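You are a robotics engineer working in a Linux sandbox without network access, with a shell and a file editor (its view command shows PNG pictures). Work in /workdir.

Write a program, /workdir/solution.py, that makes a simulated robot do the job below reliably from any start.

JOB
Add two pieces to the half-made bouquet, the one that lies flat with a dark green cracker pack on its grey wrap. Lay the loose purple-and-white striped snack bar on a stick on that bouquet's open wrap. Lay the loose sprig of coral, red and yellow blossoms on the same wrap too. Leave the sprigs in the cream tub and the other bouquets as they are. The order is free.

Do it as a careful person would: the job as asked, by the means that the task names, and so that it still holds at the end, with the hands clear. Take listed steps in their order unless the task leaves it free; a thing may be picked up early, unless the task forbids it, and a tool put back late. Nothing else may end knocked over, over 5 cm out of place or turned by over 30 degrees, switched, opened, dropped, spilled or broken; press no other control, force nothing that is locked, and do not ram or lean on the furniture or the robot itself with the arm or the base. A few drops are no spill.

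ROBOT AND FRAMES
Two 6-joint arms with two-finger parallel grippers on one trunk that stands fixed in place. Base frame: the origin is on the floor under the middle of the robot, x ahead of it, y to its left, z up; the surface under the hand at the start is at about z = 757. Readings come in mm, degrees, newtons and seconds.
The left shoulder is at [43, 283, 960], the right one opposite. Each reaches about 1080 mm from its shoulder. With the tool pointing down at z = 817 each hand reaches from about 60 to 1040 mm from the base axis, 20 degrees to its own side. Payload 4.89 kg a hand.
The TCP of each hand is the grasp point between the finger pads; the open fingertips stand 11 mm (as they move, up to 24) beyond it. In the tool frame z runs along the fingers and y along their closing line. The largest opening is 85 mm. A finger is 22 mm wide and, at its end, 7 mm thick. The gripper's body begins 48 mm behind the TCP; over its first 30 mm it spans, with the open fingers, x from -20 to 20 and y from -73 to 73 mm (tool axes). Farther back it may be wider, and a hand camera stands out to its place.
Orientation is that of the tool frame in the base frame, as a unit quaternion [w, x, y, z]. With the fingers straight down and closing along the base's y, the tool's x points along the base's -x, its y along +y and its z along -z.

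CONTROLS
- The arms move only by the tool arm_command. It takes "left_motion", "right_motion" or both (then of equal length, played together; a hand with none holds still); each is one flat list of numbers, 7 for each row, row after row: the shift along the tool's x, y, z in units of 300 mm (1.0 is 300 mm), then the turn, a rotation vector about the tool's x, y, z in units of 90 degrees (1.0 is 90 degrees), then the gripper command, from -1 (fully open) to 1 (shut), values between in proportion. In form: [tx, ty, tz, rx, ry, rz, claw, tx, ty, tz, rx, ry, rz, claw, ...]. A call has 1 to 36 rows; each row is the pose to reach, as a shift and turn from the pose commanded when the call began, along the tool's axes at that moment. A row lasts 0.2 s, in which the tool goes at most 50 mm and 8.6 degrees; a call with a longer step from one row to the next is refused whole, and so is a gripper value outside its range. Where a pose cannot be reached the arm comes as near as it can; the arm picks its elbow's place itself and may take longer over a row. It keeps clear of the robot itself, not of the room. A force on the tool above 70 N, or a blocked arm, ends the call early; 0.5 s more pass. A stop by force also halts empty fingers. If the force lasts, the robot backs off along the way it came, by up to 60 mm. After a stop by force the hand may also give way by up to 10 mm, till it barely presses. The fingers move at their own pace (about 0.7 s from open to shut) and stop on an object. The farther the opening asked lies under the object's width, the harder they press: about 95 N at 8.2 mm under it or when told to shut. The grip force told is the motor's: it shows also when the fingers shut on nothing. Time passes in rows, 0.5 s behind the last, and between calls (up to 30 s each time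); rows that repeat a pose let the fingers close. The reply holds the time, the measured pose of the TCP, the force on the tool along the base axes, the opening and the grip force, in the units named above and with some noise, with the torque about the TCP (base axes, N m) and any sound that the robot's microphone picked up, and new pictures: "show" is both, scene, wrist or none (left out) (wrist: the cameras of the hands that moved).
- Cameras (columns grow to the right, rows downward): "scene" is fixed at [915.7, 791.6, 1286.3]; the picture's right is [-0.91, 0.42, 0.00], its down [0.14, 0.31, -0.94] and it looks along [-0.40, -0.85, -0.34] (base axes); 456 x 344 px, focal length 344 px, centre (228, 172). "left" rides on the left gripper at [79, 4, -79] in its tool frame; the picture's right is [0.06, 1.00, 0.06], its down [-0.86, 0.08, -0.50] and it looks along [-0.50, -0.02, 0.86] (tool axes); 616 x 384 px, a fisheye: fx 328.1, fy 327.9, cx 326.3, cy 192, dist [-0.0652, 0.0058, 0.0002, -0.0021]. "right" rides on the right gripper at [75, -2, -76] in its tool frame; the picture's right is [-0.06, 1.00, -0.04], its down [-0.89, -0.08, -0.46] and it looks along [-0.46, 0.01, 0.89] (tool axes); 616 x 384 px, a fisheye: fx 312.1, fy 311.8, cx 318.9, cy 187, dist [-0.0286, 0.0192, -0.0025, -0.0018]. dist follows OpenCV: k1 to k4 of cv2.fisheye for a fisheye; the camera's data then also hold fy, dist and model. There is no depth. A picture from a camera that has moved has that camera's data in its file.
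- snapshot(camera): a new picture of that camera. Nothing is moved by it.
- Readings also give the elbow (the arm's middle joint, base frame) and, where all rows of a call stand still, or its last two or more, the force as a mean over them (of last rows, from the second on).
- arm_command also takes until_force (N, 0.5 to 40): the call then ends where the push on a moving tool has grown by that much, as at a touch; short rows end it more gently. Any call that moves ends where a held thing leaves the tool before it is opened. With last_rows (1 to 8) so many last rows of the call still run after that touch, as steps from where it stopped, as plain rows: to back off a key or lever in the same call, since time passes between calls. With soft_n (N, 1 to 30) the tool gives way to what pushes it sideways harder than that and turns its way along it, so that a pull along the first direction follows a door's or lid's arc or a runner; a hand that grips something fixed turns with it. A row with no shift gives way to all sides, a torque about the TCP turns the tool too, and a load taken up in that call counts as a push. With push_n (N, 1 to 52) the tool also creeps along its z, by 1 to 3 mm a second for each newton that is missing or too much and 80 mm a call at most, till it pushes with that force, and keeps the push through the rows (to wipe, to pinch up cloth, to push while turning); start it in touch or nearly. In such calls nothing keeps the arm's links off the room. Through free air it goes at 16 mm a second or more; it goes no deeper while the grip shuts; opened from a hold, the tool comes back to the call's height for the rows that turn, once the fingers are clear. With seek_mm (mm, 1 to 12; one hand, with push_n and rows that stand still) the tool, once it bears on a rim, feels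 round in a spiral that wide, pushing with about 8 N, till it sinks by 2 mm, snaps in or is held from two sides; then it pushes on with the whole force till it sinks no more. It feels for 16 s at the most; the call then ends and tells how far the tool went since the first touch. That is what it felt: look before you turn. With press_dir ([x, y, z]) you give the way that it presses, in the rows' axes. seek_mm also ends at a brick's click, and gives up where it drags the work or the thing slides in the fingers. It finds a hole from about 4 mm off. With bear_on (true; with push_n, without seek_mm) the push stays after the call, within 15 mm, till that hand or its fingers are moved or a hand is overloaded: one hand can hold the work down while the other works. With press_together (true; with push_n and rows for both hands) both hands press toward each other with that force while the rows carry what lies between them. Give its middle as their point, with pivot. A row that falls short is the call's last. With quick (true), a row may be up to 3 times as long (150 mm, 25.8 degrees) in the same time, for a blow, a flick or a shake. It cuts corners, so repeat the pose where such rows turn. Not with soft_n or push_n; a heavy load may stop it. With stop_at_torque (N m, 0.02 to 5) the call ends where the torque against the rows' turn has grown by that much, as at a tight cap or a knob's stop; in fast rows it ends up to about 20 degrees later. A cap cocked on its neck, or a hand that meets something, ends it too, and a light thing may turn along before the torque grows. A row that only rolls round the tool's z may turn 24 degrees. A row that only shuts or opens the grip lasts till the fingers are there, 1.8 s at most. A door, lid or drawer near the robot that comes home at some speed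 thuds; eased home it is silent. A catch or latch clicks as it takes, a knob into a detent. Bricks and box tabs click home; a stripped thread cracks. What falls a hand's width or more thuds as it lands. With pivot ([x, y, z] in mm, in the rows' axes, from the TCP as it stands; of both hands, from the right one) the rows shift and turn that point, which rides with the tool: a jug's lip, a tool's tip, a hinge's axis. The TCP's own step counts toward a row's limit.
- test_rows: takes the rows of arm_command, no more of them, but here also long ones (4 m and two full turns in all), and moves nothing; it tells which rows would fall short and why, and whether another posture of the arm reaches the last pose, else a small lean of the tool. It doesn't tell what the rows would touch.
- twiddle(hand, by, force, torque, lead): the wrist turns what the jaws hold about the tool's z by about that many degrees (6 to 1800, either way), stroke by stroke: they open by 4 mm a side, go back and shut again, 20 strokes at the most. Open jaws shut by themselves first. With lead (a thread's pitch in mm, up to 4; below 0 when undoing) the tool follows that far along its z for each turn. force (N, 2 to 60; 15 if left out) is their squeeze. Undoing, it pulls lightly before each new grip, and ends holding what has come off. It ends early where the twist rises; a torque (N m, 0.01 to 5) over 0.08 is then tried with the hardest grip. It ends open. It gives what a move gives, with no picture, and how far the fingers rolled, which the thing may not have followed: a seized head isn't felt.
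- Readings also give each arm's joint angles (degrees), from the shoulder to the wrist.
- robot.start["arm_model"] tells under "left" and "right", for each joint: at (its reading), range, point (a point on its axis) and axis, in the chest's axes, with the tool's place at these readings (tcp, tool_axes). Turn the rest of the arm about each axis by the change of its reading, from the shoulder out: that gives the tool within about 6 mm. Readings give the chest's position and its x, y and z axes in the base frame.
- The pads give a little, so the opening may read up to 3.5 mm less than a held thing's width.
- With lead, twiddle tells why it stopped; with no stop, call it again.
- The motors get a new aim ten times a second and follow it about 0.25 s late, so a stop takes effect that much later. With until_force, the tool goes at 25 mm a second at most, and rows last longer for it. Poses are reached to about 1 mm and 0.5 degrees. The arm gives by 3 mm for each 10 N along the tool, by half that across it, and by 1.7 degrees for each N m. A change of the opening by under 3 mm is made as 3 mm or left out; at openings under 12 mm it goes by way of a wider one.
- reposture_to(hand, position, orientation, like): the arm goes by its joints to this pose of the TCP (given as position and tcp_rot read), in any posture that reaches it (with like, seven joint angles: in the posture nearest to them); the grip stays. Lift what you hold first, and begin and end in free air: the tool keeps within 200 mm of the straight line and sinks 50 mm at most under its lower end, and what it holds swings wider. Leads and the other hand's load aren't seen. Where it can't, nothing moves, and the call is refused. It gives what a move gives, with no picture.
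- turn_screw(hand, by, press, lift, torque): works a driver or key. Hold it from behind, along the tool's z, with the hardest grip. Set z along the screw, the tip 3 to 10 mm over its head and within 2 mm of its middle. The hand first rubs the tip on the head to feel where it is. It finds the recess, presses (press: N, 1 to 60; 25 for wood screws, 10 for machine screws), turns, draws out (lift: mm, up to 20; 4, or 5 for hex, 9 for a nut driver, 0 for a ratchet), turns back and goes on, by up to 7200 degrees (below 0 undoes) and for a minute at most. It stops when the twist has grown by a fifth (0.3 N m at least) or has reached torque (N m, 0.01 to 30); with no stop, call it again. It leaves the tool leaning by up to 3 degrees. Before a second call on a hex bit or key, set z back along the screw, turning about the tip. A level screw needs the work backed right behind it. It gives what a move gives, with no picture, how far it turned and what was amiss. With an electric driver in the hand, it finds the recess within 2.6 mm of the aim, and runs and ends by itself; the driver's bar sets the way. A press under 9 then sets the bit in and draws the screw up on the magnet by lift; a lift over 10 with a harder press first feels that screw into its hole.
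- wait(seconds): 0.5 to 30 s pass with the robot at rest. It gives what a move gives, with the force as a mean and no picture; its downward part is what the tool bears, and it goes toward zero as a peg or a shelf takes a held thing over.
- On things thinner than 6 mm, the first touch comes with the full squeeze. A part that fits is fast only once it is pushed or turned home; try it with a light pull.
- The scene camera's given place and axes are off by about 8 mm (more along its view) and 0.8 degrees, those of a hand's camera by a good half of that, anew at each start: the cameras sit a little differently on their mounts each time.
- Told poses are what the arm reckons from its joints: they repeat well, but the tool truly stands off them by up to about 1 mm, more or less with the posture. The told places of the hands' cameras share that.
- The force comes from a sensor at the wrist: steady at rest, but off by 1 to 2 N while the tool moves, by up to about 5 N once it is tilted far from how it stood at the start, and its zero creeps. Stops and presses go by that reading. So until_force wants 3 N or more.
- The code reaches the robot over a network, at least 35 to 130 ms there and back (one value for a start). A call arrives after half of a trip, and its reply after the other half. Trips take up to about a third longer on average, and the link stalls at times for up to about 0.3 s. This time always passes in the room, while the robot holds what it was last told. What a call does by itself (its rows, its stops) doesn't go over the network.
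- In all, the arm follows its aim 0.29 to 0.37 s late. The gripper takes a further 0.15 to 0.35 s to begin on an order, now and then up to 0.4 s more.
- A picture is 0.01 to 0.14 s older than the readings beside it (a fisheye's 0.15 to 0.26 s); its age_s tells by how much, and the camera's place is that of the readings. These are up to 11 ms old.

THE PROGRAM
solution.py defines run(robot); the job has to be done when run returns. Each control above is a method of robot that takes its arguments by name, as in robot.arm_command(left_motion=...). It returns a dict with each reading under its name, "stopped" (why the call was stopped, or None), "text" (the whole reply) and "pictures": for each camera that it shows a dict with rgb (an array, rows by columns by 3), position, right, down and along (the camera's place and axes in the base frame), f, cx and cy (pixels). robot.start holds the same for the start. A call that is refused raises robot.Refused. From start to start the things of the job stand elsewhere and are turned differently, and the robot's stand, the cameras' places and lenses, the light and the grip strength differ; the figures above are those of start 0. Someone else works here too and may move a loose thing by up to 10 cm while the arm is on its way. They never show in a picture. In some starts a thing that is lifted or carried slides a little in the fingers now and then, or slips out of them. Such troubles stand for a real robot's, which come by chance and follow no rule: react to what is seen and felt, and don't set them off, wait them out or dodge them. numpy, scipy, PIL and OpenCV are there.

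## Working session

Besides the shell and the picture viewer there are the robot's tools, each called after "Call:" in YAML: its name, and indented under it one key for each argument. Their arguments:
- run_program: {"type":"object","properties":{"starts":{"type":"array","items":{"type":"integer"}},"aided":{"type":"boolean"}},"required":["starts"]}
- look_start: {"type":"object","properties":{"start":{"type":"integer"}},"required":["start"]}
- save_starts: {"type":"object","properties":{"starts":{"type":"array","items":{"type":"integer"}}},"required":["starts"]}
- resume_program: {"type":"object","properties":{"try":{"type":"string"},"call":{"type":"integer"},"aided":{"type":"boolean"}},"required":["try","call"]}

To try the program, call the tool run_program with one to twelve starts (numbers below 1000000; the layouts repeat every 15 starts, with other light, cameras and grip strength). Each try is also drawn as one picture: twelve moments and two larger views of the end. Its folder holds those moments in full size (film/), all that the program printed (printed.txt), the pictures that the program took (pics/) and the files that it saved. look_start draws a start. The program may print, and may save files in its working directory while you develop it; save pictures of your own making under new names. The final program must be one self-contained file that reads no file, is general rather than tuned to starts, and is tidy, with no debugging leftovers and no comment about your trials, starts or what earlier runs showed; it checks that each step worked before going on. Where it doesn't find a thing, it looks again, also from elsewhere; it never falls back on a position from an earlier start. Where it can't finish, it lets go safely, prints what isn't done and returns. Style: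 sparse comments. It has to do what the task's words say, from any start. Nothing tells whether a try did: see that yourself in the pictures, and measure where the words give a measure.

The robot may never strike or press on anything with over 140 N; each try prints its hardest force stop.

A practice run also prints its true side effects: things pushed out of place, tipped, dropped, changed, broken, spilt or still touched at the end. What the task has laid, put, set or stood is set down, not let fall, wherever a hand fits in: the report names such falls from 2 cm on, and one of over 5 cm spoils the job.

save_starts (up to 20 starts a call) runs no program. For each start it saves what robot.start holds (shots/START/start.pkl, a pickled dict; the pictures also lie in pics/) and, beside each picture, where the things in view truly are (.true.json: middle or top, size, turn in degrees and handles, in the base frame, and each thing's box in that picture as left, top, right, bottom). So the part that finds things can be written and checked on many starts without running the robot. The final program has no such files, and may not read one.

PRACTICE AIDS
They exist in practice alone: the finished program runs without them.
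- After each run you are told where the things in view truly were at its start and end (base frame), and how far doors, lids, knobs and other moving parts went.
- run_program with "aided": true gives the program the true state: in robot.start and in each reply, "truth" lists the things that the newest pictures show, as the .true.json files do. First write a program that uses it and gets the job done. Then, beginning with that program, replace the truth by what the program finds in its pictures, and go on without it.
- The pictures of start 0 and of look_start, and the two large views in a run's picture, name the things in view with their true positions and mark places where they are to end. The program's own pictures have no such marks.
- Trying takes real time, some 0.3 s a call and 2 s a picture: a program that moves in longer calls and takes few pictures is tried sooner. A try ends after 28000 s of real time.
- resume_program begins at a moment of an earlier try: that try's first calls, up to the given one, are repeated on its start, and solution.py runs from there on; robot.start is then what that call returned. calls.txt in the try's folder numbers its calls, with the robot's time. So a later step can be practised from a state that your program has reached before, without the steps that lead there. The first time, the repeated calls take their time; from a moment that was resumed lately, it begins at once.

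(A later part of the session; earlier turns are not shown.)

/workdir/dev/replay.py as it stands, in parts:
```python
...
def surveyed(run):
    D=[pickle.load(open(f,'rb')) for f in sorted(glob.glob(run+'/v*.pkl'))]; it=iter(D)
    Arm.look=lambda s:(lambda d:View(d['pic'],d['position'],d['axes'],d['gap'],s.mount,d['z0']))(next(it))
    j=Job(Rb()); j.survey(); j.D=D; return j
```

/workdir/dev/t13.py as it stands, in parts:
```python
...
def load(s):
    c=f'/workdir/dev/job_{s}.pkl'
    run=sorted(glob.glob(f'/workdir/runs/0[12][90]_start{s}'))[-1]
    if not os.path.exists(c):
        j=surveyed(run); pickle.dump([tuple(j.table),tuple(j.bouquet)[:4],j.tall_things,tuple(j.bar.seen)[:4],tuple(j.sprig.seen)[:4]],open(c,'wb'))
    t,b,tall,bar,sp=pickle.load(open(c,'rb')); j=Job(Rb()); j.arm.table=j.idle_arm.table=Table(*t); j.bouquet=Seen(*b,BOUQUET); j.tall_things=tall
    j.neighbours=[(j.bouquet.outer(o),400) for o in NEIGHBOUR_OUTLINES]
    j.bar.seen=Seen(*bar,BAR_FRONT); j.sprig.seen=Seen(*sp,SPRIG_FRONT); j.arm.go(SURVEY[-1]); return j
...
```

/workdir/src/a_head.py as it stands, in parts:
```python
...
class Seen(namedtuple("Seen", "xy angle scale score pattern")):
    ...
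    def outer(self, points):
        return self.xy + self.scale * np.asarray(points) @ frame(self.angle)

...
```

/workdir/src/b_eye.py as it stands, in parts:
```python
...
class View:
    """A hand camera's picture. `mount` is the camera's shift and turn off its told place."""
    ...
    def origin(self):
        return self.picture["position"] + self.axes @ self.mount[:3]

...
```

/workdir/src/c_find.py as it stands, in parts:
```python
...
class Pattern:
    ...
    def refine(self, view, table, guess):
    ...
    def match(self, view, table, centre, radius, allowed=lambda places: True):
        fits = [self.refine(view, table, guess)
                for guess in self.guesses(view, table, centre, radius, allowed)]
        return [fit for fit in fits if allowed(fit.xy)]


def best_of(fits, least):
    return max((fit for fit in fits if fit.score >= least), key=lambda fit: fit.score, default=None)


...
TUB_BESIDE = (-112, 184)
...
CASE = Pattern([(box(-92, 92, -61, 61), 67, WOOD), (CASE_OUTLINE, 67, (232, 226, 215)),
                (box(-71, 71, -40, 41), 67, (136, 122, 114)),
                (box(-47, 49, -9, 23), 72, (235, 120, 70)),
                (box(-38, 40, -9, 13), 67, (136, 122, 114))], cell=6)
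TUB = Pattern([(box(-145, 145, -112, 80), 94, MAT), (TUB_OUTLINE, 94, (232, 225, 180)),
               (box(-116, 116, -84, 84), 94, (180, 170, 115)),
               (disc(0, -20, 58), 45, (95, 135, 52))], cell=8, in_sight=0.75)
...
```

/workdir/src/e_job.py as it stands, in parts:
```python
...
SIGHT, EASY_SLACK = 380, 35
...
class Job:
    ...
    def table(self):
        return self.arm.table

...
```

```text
bar(596 -152 a-166 s0.88)B bar(593 -153 a-165 s0.95)B aim(h26 l30 rev0) touch-1.1 bar(597 -153 a-165 s0.67)B grip 37mm 53N bring[t96 [ 733 -174  742   26   29]  the held thing left the tool;] 32mm 0N => -
bar(707 -213 a-131 s0.88) bar(707 -211 a-129 s0.73) aim(h230 l30 nat0) touch8.6 touch-0.5 bar(706 -210 a-125 s0.55) grip 36mm 51N bq(846 -135 a15 s0.82) bring 35mm 47N downF40 downF18 bar(867 -114 a28 s0.99) bq(845 -136 a16 s0.72) => [31 17]
rig(315 -257 a159 s0.93) aim(h159 l30 nat8) touch-0.7 rig(314 -257 a159 s0.82) grip 22mm 52N bq(845 -135 a15 s0.75) bring 21mm 42N downF27 downF14 bar(867 -111 a20 s0.93) rig(862 -171 a30 s0.84) bq(845 -136 a16 s0.61) => [  7 -43]

start 4005: the program ran to its end; ended at 200 s after 122 calls; force stops 0; side effects: none; picture: runs/041_start4005/film.png
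truly, at the start (base frame, mm): coconut bar on a stick middle [325.0, 112.0, 765.0], turned 105.0 degrees; half-made bouquet middle [976.0, -145.0, 780.0], turned -32.0 degrees; coral blossom sprig middle [329.0, -275.0, 771.0], turned -107.0 degrees; orange carrying handle middle [544.0, -387.0, 830.0], turned to -0.0 degrees (shut 0.0, open 95.0); craft case lid middle [533.0, -386.0, 818.0], turned to -0.0 degrees (shut 0.0, open 112.0); card trimming middle [650.0, -459.0, 760.0], turned 19.0 degrees; dark grey film offcut middle [639.0, -454.0, 758.0], its own corners [[626.0, -433.0, 757.0], [629.0, -476.0, 757.0], [652.0, -475.0, 759.0], [649.0, -432.0, 758.0]], 100% lying open; card trimming middle [628.0, -412.0, 760.0], turned 53.0 degrees; card trimming middle [615.0, -410.0, 760.0], turned 75.0 degrees; card trimming middle [644.0, -381.0, 760.0], turned -78.0 degrees; card trimming middle [621.0, -387.0, 760.0], turned -19.0 degrees; grey film offcut middle [644.0, -387.0, 758.0], its own corners [[627.0, -360.0, 757.0], [632.0, -415.0, 761.0], [662.0, -414.0, 757.0], [658.0, -358.0, 757.0]], 100% lying open; card trimming middle [645.0, -379.0, 761.0], turned -5.0 degrees; cream film offcut middle [590.0, -397.0, 758.0], its own corners [[596.0, -381.0, 757.0], [594.0, -414.0, 760.0], [585.0, -413.0, 759.0], [587.0, -380.0, 758.0]], 100% lying open; bamboo skewer middle [720.0, -411.0, 759.0], turned -89.0 degrees; craft case middle [531.0, -386.0, 784.0], turned -94.0 degrees
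truly, at the end (base frame, mm): coconut bar on a stick middle [945.0, -133.0, 785.0], turned -68.0 degrees; half-made bouquet middle [977.0, -143.0, 780.0], turned -35.0 degrees; coral blossom sprig middle [993.0, -170.0, 785.0], turned 19.0 degrees; lobed leaf sprig middle [821.0, -50.0, 813.0], turned 0.0 degrees; jasmine sprig middle [864.0, -30.0, 819.0], turned 15.0 degrees; cream flower tub middle [821.0, 2.0, 804.0], turned -75.0 degrees; lilac blossom sprig middle [862.0, 21.0, 811.0], turned -65.0 degrees; white blossom sprig middle [816.0, 35.0, 797.0], turned 49.0 degrees; long foliage bunch middle [828.0, -27.0, 779.0], turned -75.0 degrees; short foliage bunch middle [848.0, 43.0, 774.0], turned -75.0 degrees; short skewer middle [875.0, -131.0, 759.0], turned -147.0 degrees; short skewer middle [903.0, -149.0, 759.0], turned -168.0 degrees; pink play banknote middle [796.0, -234.0, 758.0], its own corners [[710.0, -235.0, 757.0], [738.0, -297.0, 757.0], [883.0, -233.0, 757.0], [855.0, -171.0, 757.0]], 100% lying open; piece of cardboard middle [825.0, 198.0, 759.0], turned -94.0 degrees; card trimming middle [639.0, -287.0, 760.0], turned 27.0 degrees; coconut bar bouquet middle [1162.0, -149.0, 927.0], turned -90.0 degrees
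truly, parts that move: orange carrying handle turns from 0 (shut) to 95 (open) degrees: -0 at the start, -0 to -0 on the way, -0 at the end; craft case lid turns from 0 (shut) to 112 (open) degrees: -0 at the start, -0 to -0 on the way, -0 at the end; orange clasp turns from 0 (shut) to 80 (open) degrees: -0 at the start, -0 to -0 on the way, -0 at the end
bar(271 99 a-164 s1.07) rig(330 -273 a85 s0.93) z758.3 S0.97 bq(974 -145 a16 s0.76) tall2
bar(271 98 a-164 s1.03) aim(h195 l30 nat0) touch-0.6 touch-0.6 barN grip[t59 [271  98 754 195  30] ] 60mm 0N => -
bar(283 5 a-142 s1.01) bar(284 6 a-142 s1.03) aim(h217 l30 nat0) touch7.6 touch-0.4 bar(285 3 a-145 s0.69) grip 40mm 47N bq(973 -143 a14 s0.81) bring 40mm 47N downF40 downF20 bar(998 -117 a26 s0.96) bq(973 -144 a16 s0.81) => [32 19]
rig(329 -272 a84 s0.91) aim(h264 l30 rev8) touch-0.7 rig(329 -271 a84 s0.85) grip 26mm 34N bq(973 -143 a14 s0.79) bring 26mm 34N downF40 downF16 bar(997 -112 a19 s0.90) rig(993 -174 a-149 s0.88) bq(972 -142 a14 s0.75) => [ 12 -36]

start 4006: the program ran to its end; ended at 190 s after 120 calls; force stops 0; side effects: none; picture: runs/041_start4006/film.png
truly, at the start (base frame, mm): coconut bar on a stick middle [309.0, -82.0, 667.0], turned 178.0 degrees; half-made bouquet middle [912.0, -34.0, 681.0], turned -23.0 degrees; coral blossom sprig middle [483.0, -112.0, 673.0], turned -134.0 degrees; orange carrying handle middle [510.0, -289.0, 724.0], turned to -0.0 degrees (shut 0.0, open 95.0); craft case lid middle [500.0, -290.0, 714.0], turned to -0.0 degrees (shut 0.0, open 112.0); orange clasp middle [450.0, -292.0, 700.0], turned to -0.0 degrees (shut 0.0, open 80.0); craft case middle [498.0, -290.0, 684.0], turned -88.0 degrees; cream film offcut middle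 [621.0, -304.0, 661.0], its own corners [[612.0, -292.0, 661.0], [623.0, -319.0, 661.0], [631.0, -316.0, 661.0], [620.0, -289.0, 661.0]], 100% lying open; pink film offcut middle [620.0, -268.0, 661.0], its own corners [[614.0, -262.0, 661.0], [617.0, -277.0, 661.0], [627.0, -274.0, 661.0], [623.0, -259.0, 661.0]], 100% lying open; beige film offcut middle [614.0, -239.0, 661.0], its own corners [[605.0, -227.0, 661.0], [611.0, -254.0, 661.0], [623.0, -251.0, 661.0], [617.0, -225.0, 661.0]], 100% lying open; card trimming middle [635.0, -314.0, 663.0], turned 84.0 degrees; card trimming middle [637.0, -293.0, 663.0], turned -10.0 degrees; card trimming middle [643.0, -251.0, 663.0], turned 0.0 degrees; card trimming middle [656.0, -283.0, 664.0], turned 4.0 degrees; grey film offcut middle [657.0, -290.0, 661.0], its own corners [[638.0, -269.0, 661.0], [649.0, -317.0, 661.0], [676.0, -311.0, 661.0], [665.0, -263.0, 661.0]], 100% lying open; card trimming middle [623.0, -215.0, 662.0], turned 71.0 degrees
truly, at the end (base frame, mm): coconut bar on a stick middle [885.0, -34.0, 685.0], turned -58.0 degrees; half-made bouquet middle [911.0, -31.0, 681.0], turned -26.0 degrees; coral blossom sprig middle [922.0, -72.0, 685.0], turned -151.0 degrees; lobed leaf sprig middle [768.0, 27.0, 711.0], turned 8.0 degrees; jasmine sprig middle [798.0, 51.0, 714.0], turned 23.0 degrees; jasmine wafer bouquet middle [1029.0, -167.0, 793.0], turned -106.0 degrees; coconut bar bouquet middle [1074.0, -12.0, 810.0], turned -81.0 degrees; lilac blossom sprig middle [791.0, 95.0, 708.0], turned -55.0 degrees; cream flower tub middle [757.0, 73.0, 702.0], turned -66.0 degrees; long foliage bunch middle [767.0, 48.0, 679.0], turned -66.0 degrees; short skewer middle [823.0, -35.0, 662.0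], turned -138.0 degrees; white blossom sprig middle [749.0, 101.0, 695.0], turned 57.0 degrees; short skewer middle [846.0, -43.0, 662.0], turned -161.0 degrees; pink play banknote middle [768.0, -136.0, 661.0], its own corners [[694.0, -148.0, 661.0], [726.0, -199.0, 661.0], [843.0, -123.0, 661.0], [811.0, -73.0, 661.0]], 100% lying open; cream wafer bouquet middle [1104.0, -185.0, 801.0], turned -83.0 degrees; short foliage bunch middle [775.0, 112.0, 675.0], turned -66.0 degrees
truly, parts that move: orange carrying handle turns from 0 (shut) to 95 (open) degrees: -0 at the start, -0 to -0 on the way, -0 at the end; craft case lid turns from 0 (shut) to 112 (open) degrees: -0 at the start, -0 to -0 on the way, -0 at the end; orange clasp turns from 0 (shut) to 80 (open) degrees: -0 at the start, -0 to -0 on the way, -0 at the end
bar(307 -129 a-91 s1.08) rig(481 -109 a57 s0.94) z661.3 S0.87 bq(911 -34 a24 s0.79) tall2
bar(307 -128 a-90 s0.92) aim(h269 l30 nat0) touch1.4 touch-0.5 barN grip[t59 [ 307 -128  656  269   29] ] 60mm 0N => -
bar(287 -191 a-94 s1.09) bar(287 -190 a-93 s0.92) aim(h266 l30 nat0) touch6.6 touch-0.4 bar(289 -189 a-92 s0.67) grip 35mm 50N bq(909 -33 a23 s0.82) bring 35mm 49N downF41 downF17 bar(926 -9 a37 s0.97) bq(909 -34 a24 s0.81) => [29 18]
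rig(479 -110 a58 s0.93) aim(h58 l30 nat8) touch-0.3 rig(478 -110 a57 s0.84) grip 28mm 37N bq(909 -33 a23 s0.81) bring 28mm 32N downF27 downF15 bar(924 -6 a26 s0.76) rig(918 -69 a41 s0.82) bq(906 -30 a22 s0.76) => [ -3 -47]

start 4007: the program ran to its end; ended at 193 s after 120 calls; force stops 0; side effects: none; picture: runs/041_start4007/film.png
truly, at the start (base frame, mm): coconut bar on a stick middle [468.0, 219.0, 779.0], turned -162.0 degrees; half-made bouquet middle [1024.0, -15.0, 795.0], turned -30.0 degrees; coral blossom sprig middle [343.0, -108.0, 786.0], turned -73.0 degrees; orange carrying handle middle [554.0, -257.0, 843.0], turned to -0.0 degrees (shut 0.0, open 95.0); craft case lid middle [545.0, -263.0, 831.0], turned to -0.0 degrees (shut 0.0, open 112.0); orange clasp middle [498.0, -293.0, 815.0], turned to -0.0 degrees (shut 0.0, open 80.0); craft case middle [543.0, -264.0, 798.0], turned -57.0 degrees; cream film offcut middle [655.0, -283.0, 771.0], its own corners [[649.0, -267.0, 771.0], [652.0, -301.0, 771.0], [661.0, -300.0, 771.0], [659.0, -266.0, 771.0]], 100% lying open; pink film offcut middle [656.0, -244.0, 771.0], its own corners [[649.0, -235.0, 771.0], [651.0, -253.0, 771.0], [663.0, -252.0, 771.0], [661.0, -234.0, 771.0]], 100% lying open; card trimming middle [666.0, -298.0, 774.0], turned 77.0 degrees; card trimming middle [672.0, -274.0, 774.0], turned -17.0 degrees; card trimming middle [670.0, -248.0, 774.0], turned -25.0 degrees; beige film offcut middle [653.0, -210.0, 771.0], its own corners [[645.0, -195.0, 771.0], [648.0, -226.0, 771.0], [662.0, -225.0, 771.0], [659.0, -193.0, 771.0]], 100% lying open; card trimming middle [695.0, -268.0, 774.0], turned -76.0 degrees; card trimming middle [696.0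, -266.0, 775.0], turned -3.0 degrees; grey film offcut middle [696.0, -273.0, 771.0], its own corners [[677.0, -247.0, 771.0], [683.0, -303.0, 773.0], [714.0, -300.0, 771.0], [708.0, -243.0, 771.0]], 100% lying open
truly, at the end (base frame, mm): coconut bar on a stick middle [1062.0, 24.0, 794.0], turned 117.0 degrees; half-made bouquet middle [1023.0, -14.0, 795.0], turned -30.0 degrees; coral blossom sprig middle [1034.0, -66.0, 803.0], turned -158.0 degrees; lobed leaf sprig middle [872.0, 74.0, 835.0], turned -15.0 degrees; pink play banknote middle [845.0, -112.0, 772.0], its own corners [[757.0, -116.0, 771.0], [787.0, -178.0, 771.0], [932.0, -108.0, 771.0], [902.0, -46.0, 771.0]], 100% lying open; jasmine sprig middle [906.0, 98.0, 834.0], turned 16.0 degrees; short skewer middle [921.0, -4.0, 773.0], turned -145.0 degrees; cream flower tub middle [861.0, 129.0, 819.0], turned -73.0 degrees; card trimming middle [687.0, -172.0, 774.0], turned 29.0 degrees; long foliage bunch middle [869.0, 99.0, 793.0], turned -73.0 degrees; short skewer middle [952.0, -24.0, 773.0], turned -166.0 degrees; card trimming middle [695.0, -197.0, 774.0], turned -54.0 degrees; card trimming middle [666.0, -184.0, 773.0], turned 65.0 degrees; green film offcut middle [698.0, -205.0, 772.0], its own corners [[681.0, -184.0, 773.0], [687.0, -229.0, 771.0], [715.0, -227.0, 772.0], [710.0, -180.0, 771.0]], 100% lying open; card trimming middle [681.0, -211.0, 773.0], turned -24.0 degrees; white blossom sprig middle [855.0, 162.0, 811.0], turned 50.0 degrees
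truly, parts that move: orange carrying handle turns from 0 (shut) to 95 (open) degrees: -0 at the start, -0 to -0 on the way, -0 at the end; craft case lid turns from 0 (shut) to 112 (open) degrees: -0 at the start, -0 to -0 on the way, -0 at the end; orange clasp turns from 0 (shut) to 80 (open) degrees: -0 at the start, -0 to -0 on the way, -0 at the end
bar(485 167 a-71 s1.09) rig(340 -109 a118 s0.94) z769.4 S1.01 bq(1025 -14 a17 s0.84) tall2
bar(485 165 a-72 s1.02) aim(h107 l36 rev0) touch1.1 touch6.3 barN grip[t57 [485 165 772 108  35] ] 60mm 0N => -
bar(447 101 a-81 s1.00) bar(447 101 a-82 s1.02) aim(h97 l36 rev0) touch10.3 touch1.2 bar(447 101 a-80 s0.82) grip 40mm 24N bq(1024 -14 a16 s0.78) bring 40mm 24N downF40 downF20 bar(1016 -4 a-150 s0.88) bq(1024 -14 a17 s0.73) => [-3 11]
rig(340 -109 a119 s0.93) aim(h119 l36 nat8) touch2.1 rig(340 -109 a118 s0.83) grip 30mm 29N bq(1024 -14 a15 s0.77) bring 30mm 29N downF28 downF16 bar(1013 0 a-154 s0.90) rig(1034 -61 a36 s0.81) bq(1023 -14 a18 s0.71) => [ -4 -47]

start 4008: the program ran to its end; ended at 202 s after 123 calls; force stops 0; side effects: none; picture: runs/041_start4008/film.png
truly, at the start (base frame, mm): coconut bar on a stick middle [482.0, 132.0, 774.0], turned -20.0 degrees; half-made bouquet middle [998.0, -201.0, 789.0], turned -30.0 degrees; coral blossom sprig middle [347.0, -196.0, 780.0], turned 105.0 degrees; orange carrying handle middle [507.0, -450.0, 838.0], turned to -0.0 degrees (shut 0.0, open 95.0); craft case lid middle [498.0, -456.0, 826.0], turned to -0.0 degrees (shut 0.0, open 112.0); sealed wafer carton middle [873.0, 321.0, 841.0], turned -106.0 degrees; card trimming middle [649.0, -371.0, 768.0], turned 65.0 degrees; craft case middle [497.0, -457.0, 792.0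], turned -57.0 degrees; beige film offcut middle [636.0, -397.0, 766.0], its own corners [[627.0, -383.0, 766.0], [631.0, -413.0, 766.0], [645.0, -412.0, 766.0], [641.0, -381.0, 766.0]], 100% lying open; card trimming middle [668.0, -360.0, 768.0], turned 30.0 degrees; orange clasp middle [451.0, -487.0, 810.0], turned to -0.0 degrees (shut 0.0, open 80.0); torn carton flap middle [819.0, 215.0, 767.0], turned -80.0 degrees; card trimming middle [663.0, -398.0, 768.0], turned -22.0 degrees; pink film offcut middle [639.0, -431.0, 766.0], its own corners [[633.0, -423.0, 766.0], [635.0, -440.0, 766.0], [646.0, -439.0, 766.0], [644.0, -421.0, 766.0]], 100% lying open; card trimming middle [677.0, -384.0, 768.0], turned -54.0 degrees; green film offcut middle [679.0, -392.0, 767.0], its own corners [[661.0, -371.0, 766.0], [669.0, -416.0, 766.0], [697.0, -412.0, 766.0], [689.0, -366.0, 766.0]], 100% lying open
truly, at the end (base frame, mm): coconut bar on a stick middle [971.0, -197.0, 794.0], turned -64.0 degrees; half-made bouquet middle [998.0, -199.0, 789.0], turned -31.0 degrees; coral blossom sprig middle [1006.0, -251.0, 795.0], turned -159.0 degrees; lobed leaf sprig middle [842.0, -113.0, 822.0], turned 4.0 degrees; jasmine sprig middle [880.0, -90.0, 827.0], turned 17.0 degrees; cream flower tub middle [836.0, -61.0, 813.0], turned -72.0 degrees; white blossom sprig middle [830.0, -28.0, 805.0], turned 51.0 degrees; lilac blossom sprig middle [876.0, -40.0, 820.0], turned -61.0 degrees; long foliage bunch middle [844.0, -90.0, 787.0], turned -73.0 degrees; short foliage bunch middle [861.0, -19.0, 782.0], turned -72.0 degrees; short skewer middle [897.0, -191.0, 767.0], turned -144.0 degrees; short skewer middle [925.0, -208.0, 767.0], turned -166.0 degrees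; piece of cardboard middle [844.0, 138.0, 767.0], turned -91.0 degrees; blue tape roll middle [1001.0, 57.0, 772.0], turned -102.0 degrees; pink play banknote middle [823.0, -298.0, 767.0], its own corners [[737.0, -304.0, 766.0], [768.0, -365.0, 766.0], [909.0, -293.0, 766.0], [879.0, -232.0, 766.0]], 100% lying open; small blue topper middle [1077.0, -57.0, 766.0], turned 14.0 degrees
truly, parts that move: orange carrying handle turns from 0 (shut) to 95 (open) degrees: -0 at the start, -0 to -0 on the way, -0 at the end; craft case lid turns from 0 (shut) to 112 (open) degrees: -0 at the start, -0 to -0 on the way, -0 at the end; orange clasp turns from 0 (shut) to 80 (open) degrees: -0 at the start, -0 to -0 on the way, -0 at the end
bar(500 187 a70 s1.11) rig(350 -194 a-62 s0.91) z766.0 S0.98 bq(1000 -203 a18 s0.70) tall2
bar(499 184 a70 s0.97) aim(h70 l30 nat0) touch0.1 touch0.3 barN grip[t56 [499 184 762  70  29] ] 60mm 0N => -
bar(470 256 a78 s1.07) bar(470 254 a78 s0.95) aim(h78 l30 nat0) touch8.3 touch0.2 bar(469 253 a79 s0.50) grip 40mm 36N bq(998 -199 a17 s0.81) bring 40mm 36N downF40 downF20 bar(1023 -173 a29 s0.96) bq(997 -200 a18 s0.68) => [33 17]
rig(349 -193 a-62 s0.92) aim(h297 l30 nat8) touch0.5 rig(349 -194 a-63 s0.84) grip 26mm 24N bq(997 -199 a17 s0.73) bring 26mm 27N downF27 downF16 bar(1022 -171 a24 s0.95) rig(1006 -246 a35 s0.82) bq(996 -198 a18 s0.64) => [ -5 -49]

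start 4009: the program ran to its end; ended at 239 s after 151 calls; force stops 0; side effects: none; picture: runs/041_start4009/film.png
truly, at the start (base frame, mm): coconut bar on a stick middle [357.0, 245.0, 684.0], turned 92.0 degrees; half-made bouquet middle [890.0, 10.0, 697.0], turned -26.0 degrees; coral blossom sprig middle [436.0, 32.0, 690.0], turned -109.0 degrees; sealed wafer carton middle [750.0, 447.0, 744.0], turned -101.0 degrees; torn carton flap middle [694.0, 378.0, 678.0], turned -88.0 degrees; piece of cardboard middle [733.0, 304.0, 678.0], turned -88.0 degrees; orange carrying handle middle [484.0, -251.0, 739.0], turned to -0.0 degrees (shut 0.0, open 95.0); craft case lid middle [478.0, -258.0, 729.0], turned to -0.0 degrees (shut 0.0, open 112.0); card trimming middle [618.0, -232.0, 680.0], turned 1.0 degrees; card trimming middle [618.0, -233.0, 680.0], turned -72.0 degrees; grey film offcut middle [618.0, -238.0, 677.0], its own corners [[600.0, -216.0, 677.0], [609.0, -265.0, 679.0], [636.0, -261.0, 677.0], [627.0, -211.0, 677.0]], 100% lying open; card trimming middle [598.0, -240.0, 679.0], turned -13.0 degrees; card trimming middle [594.0, -218.0, 679.0], turned -20.0 degrees; card trimming middle [606.0, -262.0, 679.0], turned 60.0 degrees; card trimming middle [606.0, -198.0, 679.0], turned -3.0 degrees; card trimming middle [594.0, -262.0, 679.0], turned 81.0 degrees
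truly, at the end (base frame, mm): coconut bar on a stick middle [864.0, 13.0, 702.0], turned -63.0 degrees; half-made bouquet middle [890.0, 10.0, 697.0], turned -27.0 degrees; coral blossom sprig middle [902.0, -32.0, 702.0], turned -162.0 degrees; jasmine wafer bouquet middle [1003.0, -130.0, 812.0], turned -109.0 degrees; lobed leaf sprig middle [750.0, 78.0, 734.0], turned -11.0 degrees; coconut bar bouquet middle [1056.0, 25.0, 829.0], turned -84.0 degrees; jasmine sprig middle [778.0, 102.0, 732.0], turned 21.0 degrees; cream wafer bouquet middle [1078.0, -152.0, 820.0], turned -85.0 degrees; pink play banknote middle [739.0, -87.0, 677.0], its own corners [[662.0, -96.0, 677.0], [693.0, -149.0, 677.0], [815.0, -77.0, 677.0], [785.0, -25.0, 677.0]], 100% lying open; short skewer middle [826.0, -2.0, 678.0], turned -162.0 degrees; short skewer middle [799.0, 13.0, 678.0], turned -141.0 degrees; clear tape roll middle [883.0, -159.0, 682.0], turned -63.0 degrees; spare owl topper middle [908.0, -93.0, 677.0], turned 14.0 degrees; tall cracker bouquet middle [1042.0, -283.0, 816.0], turned -102.0 degrees; lilac blossom sprig middle [772.0, 147.0, 725.0], turned -58.0 degrees; cream flower tub middle [737.0, 126.0, 719.0], turned -69.0 degrees
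truly, parts that move: orange carrying handle turns from 0 (shut) to 95 (open) degrees: -0 at the start, -0 to -0 on the way, -0 at the end; craft case lid turns from 0 (shut) to 112 (open) degrees: -0 at the start, -0 to -0 on the way, -0 at the end; orange clasp turns from 0 (shut) to 80 (open) degrees: -0 at the start, -0 to -0 on the way, -0 at the end
bar(307 242 a-177 s1.10) rig(440 31 a83 s0.88) z677.7 S0.89 bq(890 9 a21 s0.82) tall2
bar(308 243 a-177 s0.97) aim(h182 l30 nat0) touch5.5 touch-0.2 barN grip[t58 [308 244 673 182  30] ] 61mm 0N => -
bar(386 265 a173 s0.77) bar(386 264 a172 s0.98) aim(h172 l30 nat0) touch6.9 touch-0.2 bar(387 267 a172 s0.71) grip 36mm 27N bring[t98 [710 -60 743  33  30] : the held thing left the tool] 23mm 0N => -
bar(639 -80 a34 s0.75) bar(639 -80 a34 s0.97) aim(h34 l30 nat0) touch6.9 touch-0.5 bar(638 -79 a33 s0.58) grip 35mm 27N bq(889 10 a21 s0.82) bring 36mm 27N downF40 downF18 bar(909 33 a34 s1.02) bq(890 8 a23 s0.75) => [30 16]
rig(440 31 a83 s0.93) aim(h83 l30 nat8) touch-0.4 rig(439 31 a83 s0.87) grip 23mm 22N bq(888 10 a20 s0.79) bring 20mm 15N downF27 downF14 bar(909 34 a25 s1.01) rig(900 -31 a30 s0.84) bq(889 9 a22 s0.70) => [ -5 -46]

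start 4010: the program ran to its end; ended at 208 s after 159 calls; force stops 0; side effects: none; picture: runs/041_start4010/film.png
truly, at the start (base frame, mm): coconut bar on a stick middle [392.0, 332.0, 699.0], turned 122.0 degrees; half-made bouquet middle [893.0, 64.0, 713.0], turned -21.0 degrees; coral blossom sprig middle [296.0, 119.0, 705.0], turned -131.0 degrees; sealed wafer carton middle [687.0, 509.0, 760.0], turned -88.0 degrees; orange carrying handle middle [517.0, -243.0, 759.0], turned to -0.0 degrees (shut 0.0, open 95.0); card trimming middle [618.0, -120.0, 694.0], turned 38.0 degrees; card trimming middle [629.0, -141.0, 694.0], turned -44.0 degrees; green film offcut middle [632.0, -148.0, 693.0], its own corners [[613.0, -132.0, 694.0], [626.0, -171.0, 692.0], [650.0, -164.0, 695.0], [637.0, -124.0, 692.0]], 100% lying open; card trimming middle [602.0, -133.0, 694.0], turned 74.0 degrees; craft case lid middle [507.0, -242.0, 749.0], turned to -0.0 degrees (shut 0.0, open 112.0); card trimming middle [624.0, -168.0, 695.0], turned -1.0 degrees; torn carton flap middle [662.0, 412.0, 693.0], turned -69.0 degrees; beige film offcut middle [594.0, -158.0, 692.0], its own corners [[584.0, -146.0, 692.0], [592.0, -173.0, 692.0], [604.0, -170.0, 692.0], [597.0, -143.0, 692.0]], 100% lying open; card trimming middle [614.0, -189.0, 694.0], turned -16.0 degrees; card trimming middle [639.0, -201.0, 696.0], turned 6.0 degrees; pink film offcut middle [601.0, -187.0, 692.0], its own corners [[594.0, -181.0, 692.0], [598.0, -196.0, 692.0], [608.0, -194.0, 692.0], [604.0, -178.0, 692.0]], 100% lying open
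truly, at the end (base frame, mm): coconut bar on a stick middle [924.0, 101.0, 713.0], turned 118.0 degrees; half-made bouquet middle [892.0, 66.0, 713.0], turned -22.0 degrees; coral blossom sprig middle [906.0, 21.0, 721.0], turned -153.0 degrees; jasmine wafer bouquet middle [1018.0, -68.0, 829.0], turned -104.0 degrees; pink play banknote middle [749.0, -46.0, 693.0], its own corners [[672.0, -61.0, 692.0], [707.0, -112.0, 692.0], [825.0, -30.0, 692.0], [790.0, 21.0, 692.0]], 100% lying open; lobed leaf sprig middle [742.0, 123.0, 744.0], turned 10.0 degrees; cream wafer bouquet middle [1096.0, -83.0, 836.0], turned -81.0 degrees; coconut bar bouquet middle [1059.0, 93.0, 846.0], turned -79.0 degrees; greeting topper on a stick middle [832.0, -134.0, 694.0], turned -17.0 degrees; tall cracker bouquet middle [1070.0, -218.0, 833.0], turned -97.0 degrees; clear tape roll middle [896.0, -105.0, 697.0], turned -93.0 degrees; jasmine sprig middle [773.0, 147.0, 749.0], turned 25.0 degrees; short skewer middle [829.0, 47.0, 693.0], turned -156.0 degrees; short skewer middle [801.0, 60.0, 693.0], turned -136.0 degrees; spare owl topper middle [920.0, -38.0, 693.0], turned 19.0 degrees; orange ribbon spool middle [845.0, -225.0, 699.0], turned -112.0 degrees
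truly, parts that move: orange carrying handle turns from 0 (shut) to 95 (open) degrees: -0 at the start, -0 to -0 on the way, -0 at the end; craft case lid turns from 0 (shut) to 112 (open) degrees: -0 at the start, -0 to -0 on the way, -0 at the end; orange clasp turns from 0 (shut) to 80 (open) degrees: -0 at the start, -0 to -0 on the way, -0 at the end
bar(347 305 a-148 s1.06) rig(293 121 a61 s0.83) z692.2 S0.90 bq(891 65 a26 s0.71) tall2
aimN[t20 [ 800  -60 1020   39   30] ] <left z691.5> bar(348 306 a-148 s1.01) aim(h211 l30 nat0) touch0.6 touch0.8 barN grip[t80 [348 306 688 211  30] ] 60mm 0N bar(427 276 a-129 s0.96) <right z692.2> => [-357  440]
bar(427 274 a-129 s1.04) aim(h62 l30 rev0) touch8.4 touch0.3 bar(428 272 a-128 s0.64) grip 37mm 36N bq(891 64 a25 s0.71) bring 37mm 36N downF40 downF18 bar(882 73 a-150 s0.91) bq(891 64 a27 s0.65) => [-3 13]
rig(293 120 a61 s0.91) aim(h73 l30 nat8) touch0.5 rig(293 120 a61 s0.85) grip 28mm 38N bq(891 65 a25 s0.76) bring 29mm 39N downF26 downF15 bar(880 78 a-152 s0.83) rig(904 25 a40 s0.84) bq(890 66 a25 s0.52) => [ -5 -48]

start 4011: the program ran to its end; ended at 196 s after 128 calls; force stops 0; side effects: none; picture: runs/041_start4011/film.png
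truly, at the start (base frame, mm): coconut bar on a stick middle [441.0, 191.0, 774.0], turned 43.0 degrees; half-made bouquet middle [1007.0, -56.0, 789.0], turned -31.0 degrees; coral blossom sprig middle [508.0, 2.0, 780.0], turned 179.0 degrees; orange carrying handle middle [539.0, -311.0, 838.0], turned to -0.0 degrees (shut 0.0, open 95.0); craft case lid middle [528.0, -309.0, 826.0], turned to -0.0 degrees (shut 0.0, open 112.0); orange clasp middle [473.0, -299.0, 810.0], turned to -0.0 degrees (shut 0.0, open 80.0); craft case middle [527.0, -309.0, 792.0], turned -100.0 degrees; beige film offcut middle [632.0, -244.0, 766.0], its own corners [[623.0, -229.0, 766.0], [626.0, -261.0, 766.0], [640.0, -259.0, 766.0], [638.0, -228.0, 766.0]], 100% lying open; card trimming middle [645.0, -218.0, 768.0], turned 64.0 degrees; pink film offcut middle [634.0, -278.0, 766.0], its own corners [[628.0, -270.0, 766.0], [629.0, -288.0, 766.0], [641.0, -287.0, 766.0], [639.0, -269.0, 766.0]], 100% lying open; card trimming middle [666.0, -207.0, 768.0], turned 28.0 degrees; card trimming middle [660.0, -247.0, 768.0], turned -22.0 degrees; card trimming middle [648.0, -283.0, 768.0], turned -26.0 degrees; card trimming middle [664.0, -260.0, 769.0], turned -17.0 degrees; card trimming middle [674.0, -233.0, 768.0], turned -54.0 degrees; green film offcut middle [676.0, -239.0, 766.0], its own corners [[658.0, -218.0, 768.0], [665.0, -263.0, 766.0], [694.0, -261.0, 766.0], [686.0, -214.0, 766.0]], 100% lying open
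truly, at the end (base frame, mm): coconut bar on a stick middle [979.0, -53.0, 795.0], turned -67.0 degrees; half-made bouquet middle [1006.0, -53.0, 789.0], turned -32.0 degrees; coral blossom sprig middle [1054.0, -74.0, 791.0], turned 39.0 degrees; lobed leaf sprig middle [846.0, 38.0, 823.0], turned -2.0 degrees; jasmine sprig middle [891.0, 60.0, 829.0], turned 16.0 degrees; cream flower tub middle [846.0, 92.0, 814.0], turned -74.0 degrees; pink play banknote middle [826.0, -150.0, 766.0], its own corners [[738.0, -152.0, 766.0], [767.0, -215.0, 766.0], [914.0, -147.0, 766.0], [884.0, -84.0, 766.0]], 100% lying open; long foliage bunch middle [854.0, 62.0, 787.0], turned -74.0 degrees; short skewer middle [904.0, -43.0, 767.0], turned -146.0 degrees; white blossom sprig middle [841.0, 125.0, 806.0], turned 50.0 degrees; lilac blossom sprig middle [888.0, 112.0, 821.0], turned -64.0 degrees; short skewer middle [934.0, -62.0, 767.0], turned -167.0 degrees; card trimming middle [666.0, -207.0, 768.0], turned 28.0 degrees; short foliage bunch middle [873.0, 134.0, 783.0], turned -74.0 degrees; card trimming middle [674.0, -233.0, 768.0], turned -54.0 degrees; card trimming middle [645.0, -218.0, 768.0], turned 64.0 degrees
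truly, parts that move: orange carrying handle turns from 0 (shut) to 95 (open) degrees: -0 at the start, -0 to -0 on the way, -0 at the end; craft case lid turns from 0 (shut) to 112 (open) degrees: -0 at the start, -0 to -0 on the way, -0 at the end; orange clasp turns from 0 (shut) to 80 (open) degrees: -0 at the start, -0 to -0 on the way, -0 at the end
bar(401 232 a132 s1.09) rig(507 1 a10 s0.91) z765.6 S1.01 bq(1009 -54 a16 s0.83) tall2
bar(402 233 a132 s0.89) aim(h132 l36 nat0) touch9.2 touch0.6 bar(402 233 a133 s0.66) grip 41mm 46N bq(1007 -53 a15 s0.82) bring 41mm 47N downF40 downF23 bar(1034 -29 a28 s0.96) bq(1007 -54 a16 s0.76) => [32 16]
rig(506 1 a11 s0.90) aim(h191 l30 rev8) touch0.5 rig(506 1 a11 s0.84) grip 32mm 47N bring[t127 [553 -31 806 151  29]  the held thing left the tool;] 28mm 2N => -
rig(547 -52 a-8 s0.92)B rig(548 -53 a-9 s0.91)B aim(h176 l30 rev25) touch0.7 rig(548 -53 a-8 s0.88)B grip 18mm 43N bq(1007 -53 a16 s0.73) bring 18mm 29N downF41 downT18 bar(1031 -23 a30 s0.79) rig(1053 -70 a-143 s0.72)B bq(1004 -52 a15 s0.71) => [ 41 -30]

start 4012: the program ran to its end; ended at 160 s after 101 calls; force stops 0; side effects: none; picture: runs/041_start4012/film.png
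truly, at the start (base frame, mm): coconut bar on a stick middle [356.0, 330.0, 758.0], turned 155.0 degrees; half-made bouquet middle [996.0, 8.0, 773.0], turned -24.0 degrees; coral blossom sprig middle [383.0, 55.0, 765.0], turned 37.0 degrees; orange carrying handle middle [540.0, -288.0, 821.0], turned to -0.0 degrees (shut 0.0, open 95.0); craft case lid middle [534.0, -297.0, 810.0], turned to -0.0 degrees (shut 0.0, open 112.0); orange clasp middle [502.0, -342.0, 794.0], turned to -0.0 degrees (shut 0.0, open 80.0); craft case middle [533.0, -298.0, 777.0], turned -35.0 degrees; torn carton flap middle [763.0, 407.0, 752.0], turned -85.0 degrees; beige film offcut middle [658.0, -222.0, 751.0], its own corners [[648.0, -209.0, 751.0], [654.0, -239.0, 751.0], [668.0, -236.0, 751.0], [661.0, -206.0, 751.0]], 100% lying open; card trimming middle [667.0, -196.0, 752.0], turned 71.0 degrees; pink film offcut middle [664.0, -255.0, 751.0], its own corners [[657.0, -248.0, 751.0], [661.0, -265.0, 751.0], [671.0, -262.0, 751.0], [668.0, -245.0, 751.0]], 100% lying open; card trimming middle [686.0, -182.0, 753.0], turned 36.0 degrees; piece of cardboard middle [809.0, 327.0, 752.0], turned -85.0 degrees; sealed wafer carton middle [819.0, 511.0, 825.0], turned -100.0 degrees; card trimming middle [678.0, -258.0, 753.0], turned -18.0 degrees; card trimming middle [690.0, -236.0, 753.0], turned 0.0 degrees
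truly, at the end (base frame, mm): coconut bar on a stick middle [1028.0, 53.0, 773.0], turned 117.0 degrees; half-made bouquet middle [994.0, 11.0, 774.0], turned -25.0 degrees; coral blossom sprig middle [1006.0, -45.0, 778.0], turned -143.0 degrees; lobed leaf sprig middle [833.0, 80.0, 806.0], turned 11.0 degrees; pink play banknote middle [832.0, -106.0, 751.0], its own corners [[748.0, -120.0, 751.0], [784.0, -177.0, 751.0], [917.0, -93.0, 751.0], [881.0, -35.0, 751.0]], 100% lying open; jasmine sprig middle [868.0, 105.0, 812.0], turned 23.0 degrees; short skewer middle [895.0, 7.0, 752.0], turned -138.0 degrees; cream flower tub middle [821.0, 129.0, 797.0], turned -66.0 degrees; long foliage bunch middle [832.0, 102.0, 772.0], turned -67.0 degrees; short skewer middle [924.0, -6.0, 752.0], turned -159.0 degrees; card trimming middle [686.0, -182.0, 753.0], turned 36.0 degrees; lilac blossom sprig middle [859.0, 154.0, 804.0], turned -56.0 degrees; white blossom sprig middle [812.0, 161.0, 790.0], turned 57.0 degrees; card trimming middle [697.0, -206.0, 753.0], turned -47.0 degrees; green film offcut middle [699.0, -213.0, 751.0], its own corners [[679.0, -195.0, 752.0], [692.0, -238.0, 751.0], [719.0, -231.0, 753.0], [705.0, -187.0, 751.0]], 100% lying open; card trimming middle [667.0, -196.0, 752.0], turned 71.0 degrees
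truly, parts that move: orange carrying handle turns from 0 (shut) to 95 (open) degrees: -0 at the start, -0 to -0 on the way, -0 at the end; craft case lid turns from 0 (shut) to 112 (open) degrees: -0 at the start, -0 to -0 on the way, -0 at the end; orange clasp turns from 0 (shut) to 80 (open) degrees: -0 at the start, -0 to -0 on the way, -0 at the end
bar(330 279 a-114 s1.05) rig(386 52 a-131 s0.89) z750.1 S0.99 bq(996 9 a24 s0.76) tall2
bar(331 279 a-114 s1.06) aim(h77 l30 rev0) touch9.2 touch0.6 bar(331 278 a-112 s0.67) grip 42mm 32N bq(994 8 a23 s0.73) bring 41mm 33N downF39 downF20 bar(984 23 a-152 s0.94) bq(995 8 a24 s0.74) => [-4 18]
rig(386 51 a-130 s0.92) aim(h229 l30 nat8) touch0.6 rig(387 50 a-130 s0.85) grip 30mm 32N bq(995 9 a23 s0.71) bring 29mm 32N downF27 downF16 bar(979 28 a-153 s0.86) rig(1002 -40 a50 s0.87) bq(992 12 a23 s0.69) => [-12 -53]

start 4014: the program ran to its end; ended at 216 s after 130 calls; force stops 0; side effects: none; picture: runs/041_start4014/film.png
truly, at the start (base frame, mm): coconut bar on a stick middle [515.0, 134.0, 778.0], turned -158.0 degrees; half-made bouquet middle [1050.0, 67.0, 793.0], turned -22.0 degrees; coral blossom sprig middle [400.0, -62.0, 784.0], turned 159.0 degrees; orange carrying handle middle [610.0, -214.0, 842.0], turned to -0.0 degrees (shut 0.0, open 95.0); craft case lid middle [600.0, -211.0, 830.0], turned to -0.0 degrees (shut 0.0, open 112.0); orange clasp middle [545.0, -195.0, 814.0], turned to -0.0 degrees (shut 0.0, open 80.0); craft case middle [598.0, -210.0, 796.0], turned -106.0 degrees; beige film offcut middle [712.0, -178.0, 770.0], its own corners [[701.0, -165.0, 770.0], [709.0, -195.0, 770.0], [722.0, -192.0, 770.0], [715.0, -161.0, 770.0]], 100% lying open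; pink film offcut middle [719.0, -211.0, 770.0], its own corners [[711.0, -204.0, 770.0], [716.0, -221.0, 770.0], [727.0, -219.0, 770.0], [723.0, -201.0, 770.0]], 100% lying open; cream film offcut middle [724.0, -251.0, 770.0], its own corners [[715.0, -235.0, 770.0], [723.0, -269.0, 770.0], [732.0, -267.0, 770.0], [724.0, -233.0, 770.0]], 100% lying open; card trimming middle [737.0, -264.0, 772.0], turned 85.0 degrees; card trimming middle [745.0, -191.0, 773.0], turned 1.0 degrees; card trimming middle [739.0, -136.0, 772.0], turned 37.0 degrees; green film offcut middle [754.0, -167.0, 770.0], its own corners [[733.0, -150.0, 771.0], [748.0, -193.0, 770.0], [775.0, -185.0, 771.0], [760.0, -140.0, 770.0]], 100% lying open; card trimming middle [751.0, -160.0, 772.0], turned -45.0 degrees; grey film offcut middle [763.0, -235.0, 770.0], its own corners [[740.0, -212.0, 770.0], [755.0, -267.0, 770.0], [785.0, -259.0, 770.0], [771.0, -204.0, 770.0]], 100% lying open
truly, at the end (base frame, mm): coconut bar on a stick middle [1059.0, 108.0, 792.0], turned 123.0 degrees; half-made bouquet middle [1049.0, 68.0, 794.0], turned -22.0 degrees; coral blossom sprig middle [1037.0, 14.0, 808.0], turned -157.0 degrees; card trimming middle [739.0, -136.0, 772.0], turned 37.0 degrees; pink play banknote middle [887.0, -54.0, 770.0], its own corners [[801.0, -71.0, 770.0], [840.0, -128.0, 770.0], [973.0, -37.0, 770.0], [934.0, 20.0, 770.0]], 100% lying open; card trimming middle [751.0, -160.0, 772.0], turned -45.0 degrees; card trimming middle [721.0, -151.0, 772.0], turned 73.0 degrees; green film offcut middle [754.0, -167.0, 770.0], its own corners [[733.0, -150.0, 771.0], [748.0, -193.0, 770.0], [775.0, -185.0, 771.0], [760.0, -140.0, 770.0]], 100% lying open; lobed leaf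 sprig middle [882.0, 135.0, 827.0], turned 11.0 degrees; card trimming middle [745.0, -191.0, 773.0], turned 1.0 degrees; beige film offcut middle [712.0, -178.0, 770.0], its own corners [[701.0, -165.0, 770.0], [709.0, -195.0, 770.0], [722.0, -192.0, 770.0], [715.0, -161.0, 770.0]], 100% lying open; orange carrying handle middle [610.0, -214.0, 842.0], turned to -0.0 degrees (shut 0.0, open 95.0); card trimming middle [734.0, -214.0, 772.0], turned -16.0 degrees; card trimming middle [761.0, -228.0, 774.0], turned 5.0 degrees; pink film offcut middle [719.0, -211.0, 770.0], its own corners [[711.0, -204.0, 770.0], [716.0, -221.0, 770.0], [727.0, -219.0, 770.0], [723.0, -201.0, 770.0]], 100% lying open; craft case lid middle [600.0, -211.0, 830.0], turned to -0.0 degrees (shut 0.0, open 112.0)
truly, parts that move: orange carrying handle turns from 0 (shut) to 95 (open) degrees: -0 at the start, -0 to -0 on the way, -0 at the end; craft case lid turns from 0 (shut) to 112 (open) degrees: -0 at the start, -0 to -0 on the way, -0 at the end; orange clasp turns from 0 (shut) to 80 (open) degrees: -0 at the start, -0 to -0 on the way, -0 at the end
bar(534 82 a-68 s1.06) rig(399 -65 a-9 s0.91) z769.8 S1.01 bq(1050 67 a25 s0.73) tall1
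bar(534 80 a-68 s1.07) aim(h111 l48 rev0) touch8.8 touch0.2 bar(535 82 a-66 s0.91) grip 40mm 37N bq(1053 74 a20 s0.76) bring 40mm 38N downF40 downF20 bar(1014 72 a-143 s0.87) bq(1051 64 a26 s0.78) => [-28  23]
rig(401 -64 a-9 s0.93) aim(h170 l42 rev8) touch0.4 rig(401 -64 a-9 s0.85) grip[t128 [409 -66 795 170  41]  the held thing left the tool;] 27mm 0N => [-631  174]
rig(403 -77 a4 s0.93) rig(403 -77 a4 s0.94) aim(h4 l48 nat8) touch0.5 rig(402 -77 a4 s0.87) grip 31mm 27N bq(1051 70 a21 s0.67) bring 23mm 12N downF26 downT21 bar(1011 77 a-143 s0.82) rig(1037 16 a36 s0.88) bq(1050 68 a26 s0.74) => [-33 -40]
```

```bash
cd /workdir && cat > dev/ends.py <<'EOF'
# mosaic of the last right-hand picture of each try of a run: python3 dev/ends.py 041
import sys,glob,numpy as np,cv2
ims=[]
for r in sorted(glob.glob(f'/workdir/runs/{sys.argv[1]}_*')):
    f=sorted(glob.glob(r+'/pics/*right*.png'))[-1]; im=cv2.imread(f)[40:384,140:480].copy()
    cv2.putText(im,r.split('start')[-1],(4,16),0,0.55,(0,255,255),2); ims.append(im)
while len(ims)%4: ims.append(0*ims[0])
cv2.imwrite('/workdir/t.png',np.vstack([np.hstack(ims[k:k+4]) for k in range(0,len(ims),4)]))
EOF
python3 dev/ends.py 041; python3 - <<'EOF'
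import pickle,glob,numpy as np
for r in sorted(glob.glob('runs/03[16]_start*')):
    D=[pickle.load(open(f,'rb'))['truth'] for f in sorted(glob.glob(r+'/v*.pkl'))]; out=[]
    for n in ('lobed leaf sprig','jasmine sprig','cream flower tub'):
        T=[d[n] for d in D if n in d]; out.append('%d/%d'%(np.linalg.norm(np.subtract(T[0]['centre'],T[-1]['centre'])),T[0]['yaw']-T[-1]['yaw']))
    print(r[5:],*out,end=' | ')
EOF
cat > /tmp/t.py <<'EOF'
exec(open('/workdir/dev/replay.py').read())
for run in sys.argv[1:]:
    j=surveyed('/workdir/runs/041_start'+run); views=[View(d['pic'],d['position'],d['axes'],d['gap'],j.arm.mount,j.table.z) for d in j.D[:5]]
    beside = j.bouquet._replace(xy=j.bouquet.outer(TUB_BESIDE))
    print(run,[(lambda b:b and (round(float(b.score),2),*np.int32(b.xy).tolist()))(best_of(CASE.match(v,j.table,v.origin[:2],SIGHT),-2)) for v in views],[round(float(TUB.refine(v,j.table,beside).score),2) for v in views])
EOF
echo; python3 /tmp/t.py 4014 4012 4004
```

```text
031_start2000 0/0 0/0 0/0 | 031_start2001 0/0 0/0 0/0 | 031_start2002 0/0 0/0 0/0 | 031_start2003 0/0 0/0 0/0 | 031_start2004 0/0 0/0 0/0 | 031_start2005 0/0 0/0 0/0 | 031_start2006 0/0 0/0 0/0 | 031_start2007 0/0 0/0 0/0 | 031_start2008 0/0 0/0 0/0 | 031_start2009 0/0 0/0 0/0 | 031_start8 0/0 0/0 0/0 | 036_start2002 0/0 0/0 0/0 | 036_start2003 1/-1 1/-1 1/0 | 036_start3010 0/0 0/0 0/0 | 036_start3011 0/0 0/0 0/0 | 036_start3012 0/0 0/0 0/0 | 036_start8 0/0 0/0 0/0 | 
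4014 [(0.84, 597, -210), None, (0.85, 598, -207), (-1.0, 636, -188), (0.38, 1034, -341)] [-1.0, -1.0, -1.0, -1.0, -1.0]
4012 [(0.79, 531, -296), None, (0.74, 532, -294), None, None] [-1.0, -1.0, -1.0, -1.0, 0.62]
4004 [(0.91, 421, -382), None, (0.34, 737, 121), None, (0.34, 1012, 98)] [-1.0, -1.0, 0.63, 0.69, 0.6]
```

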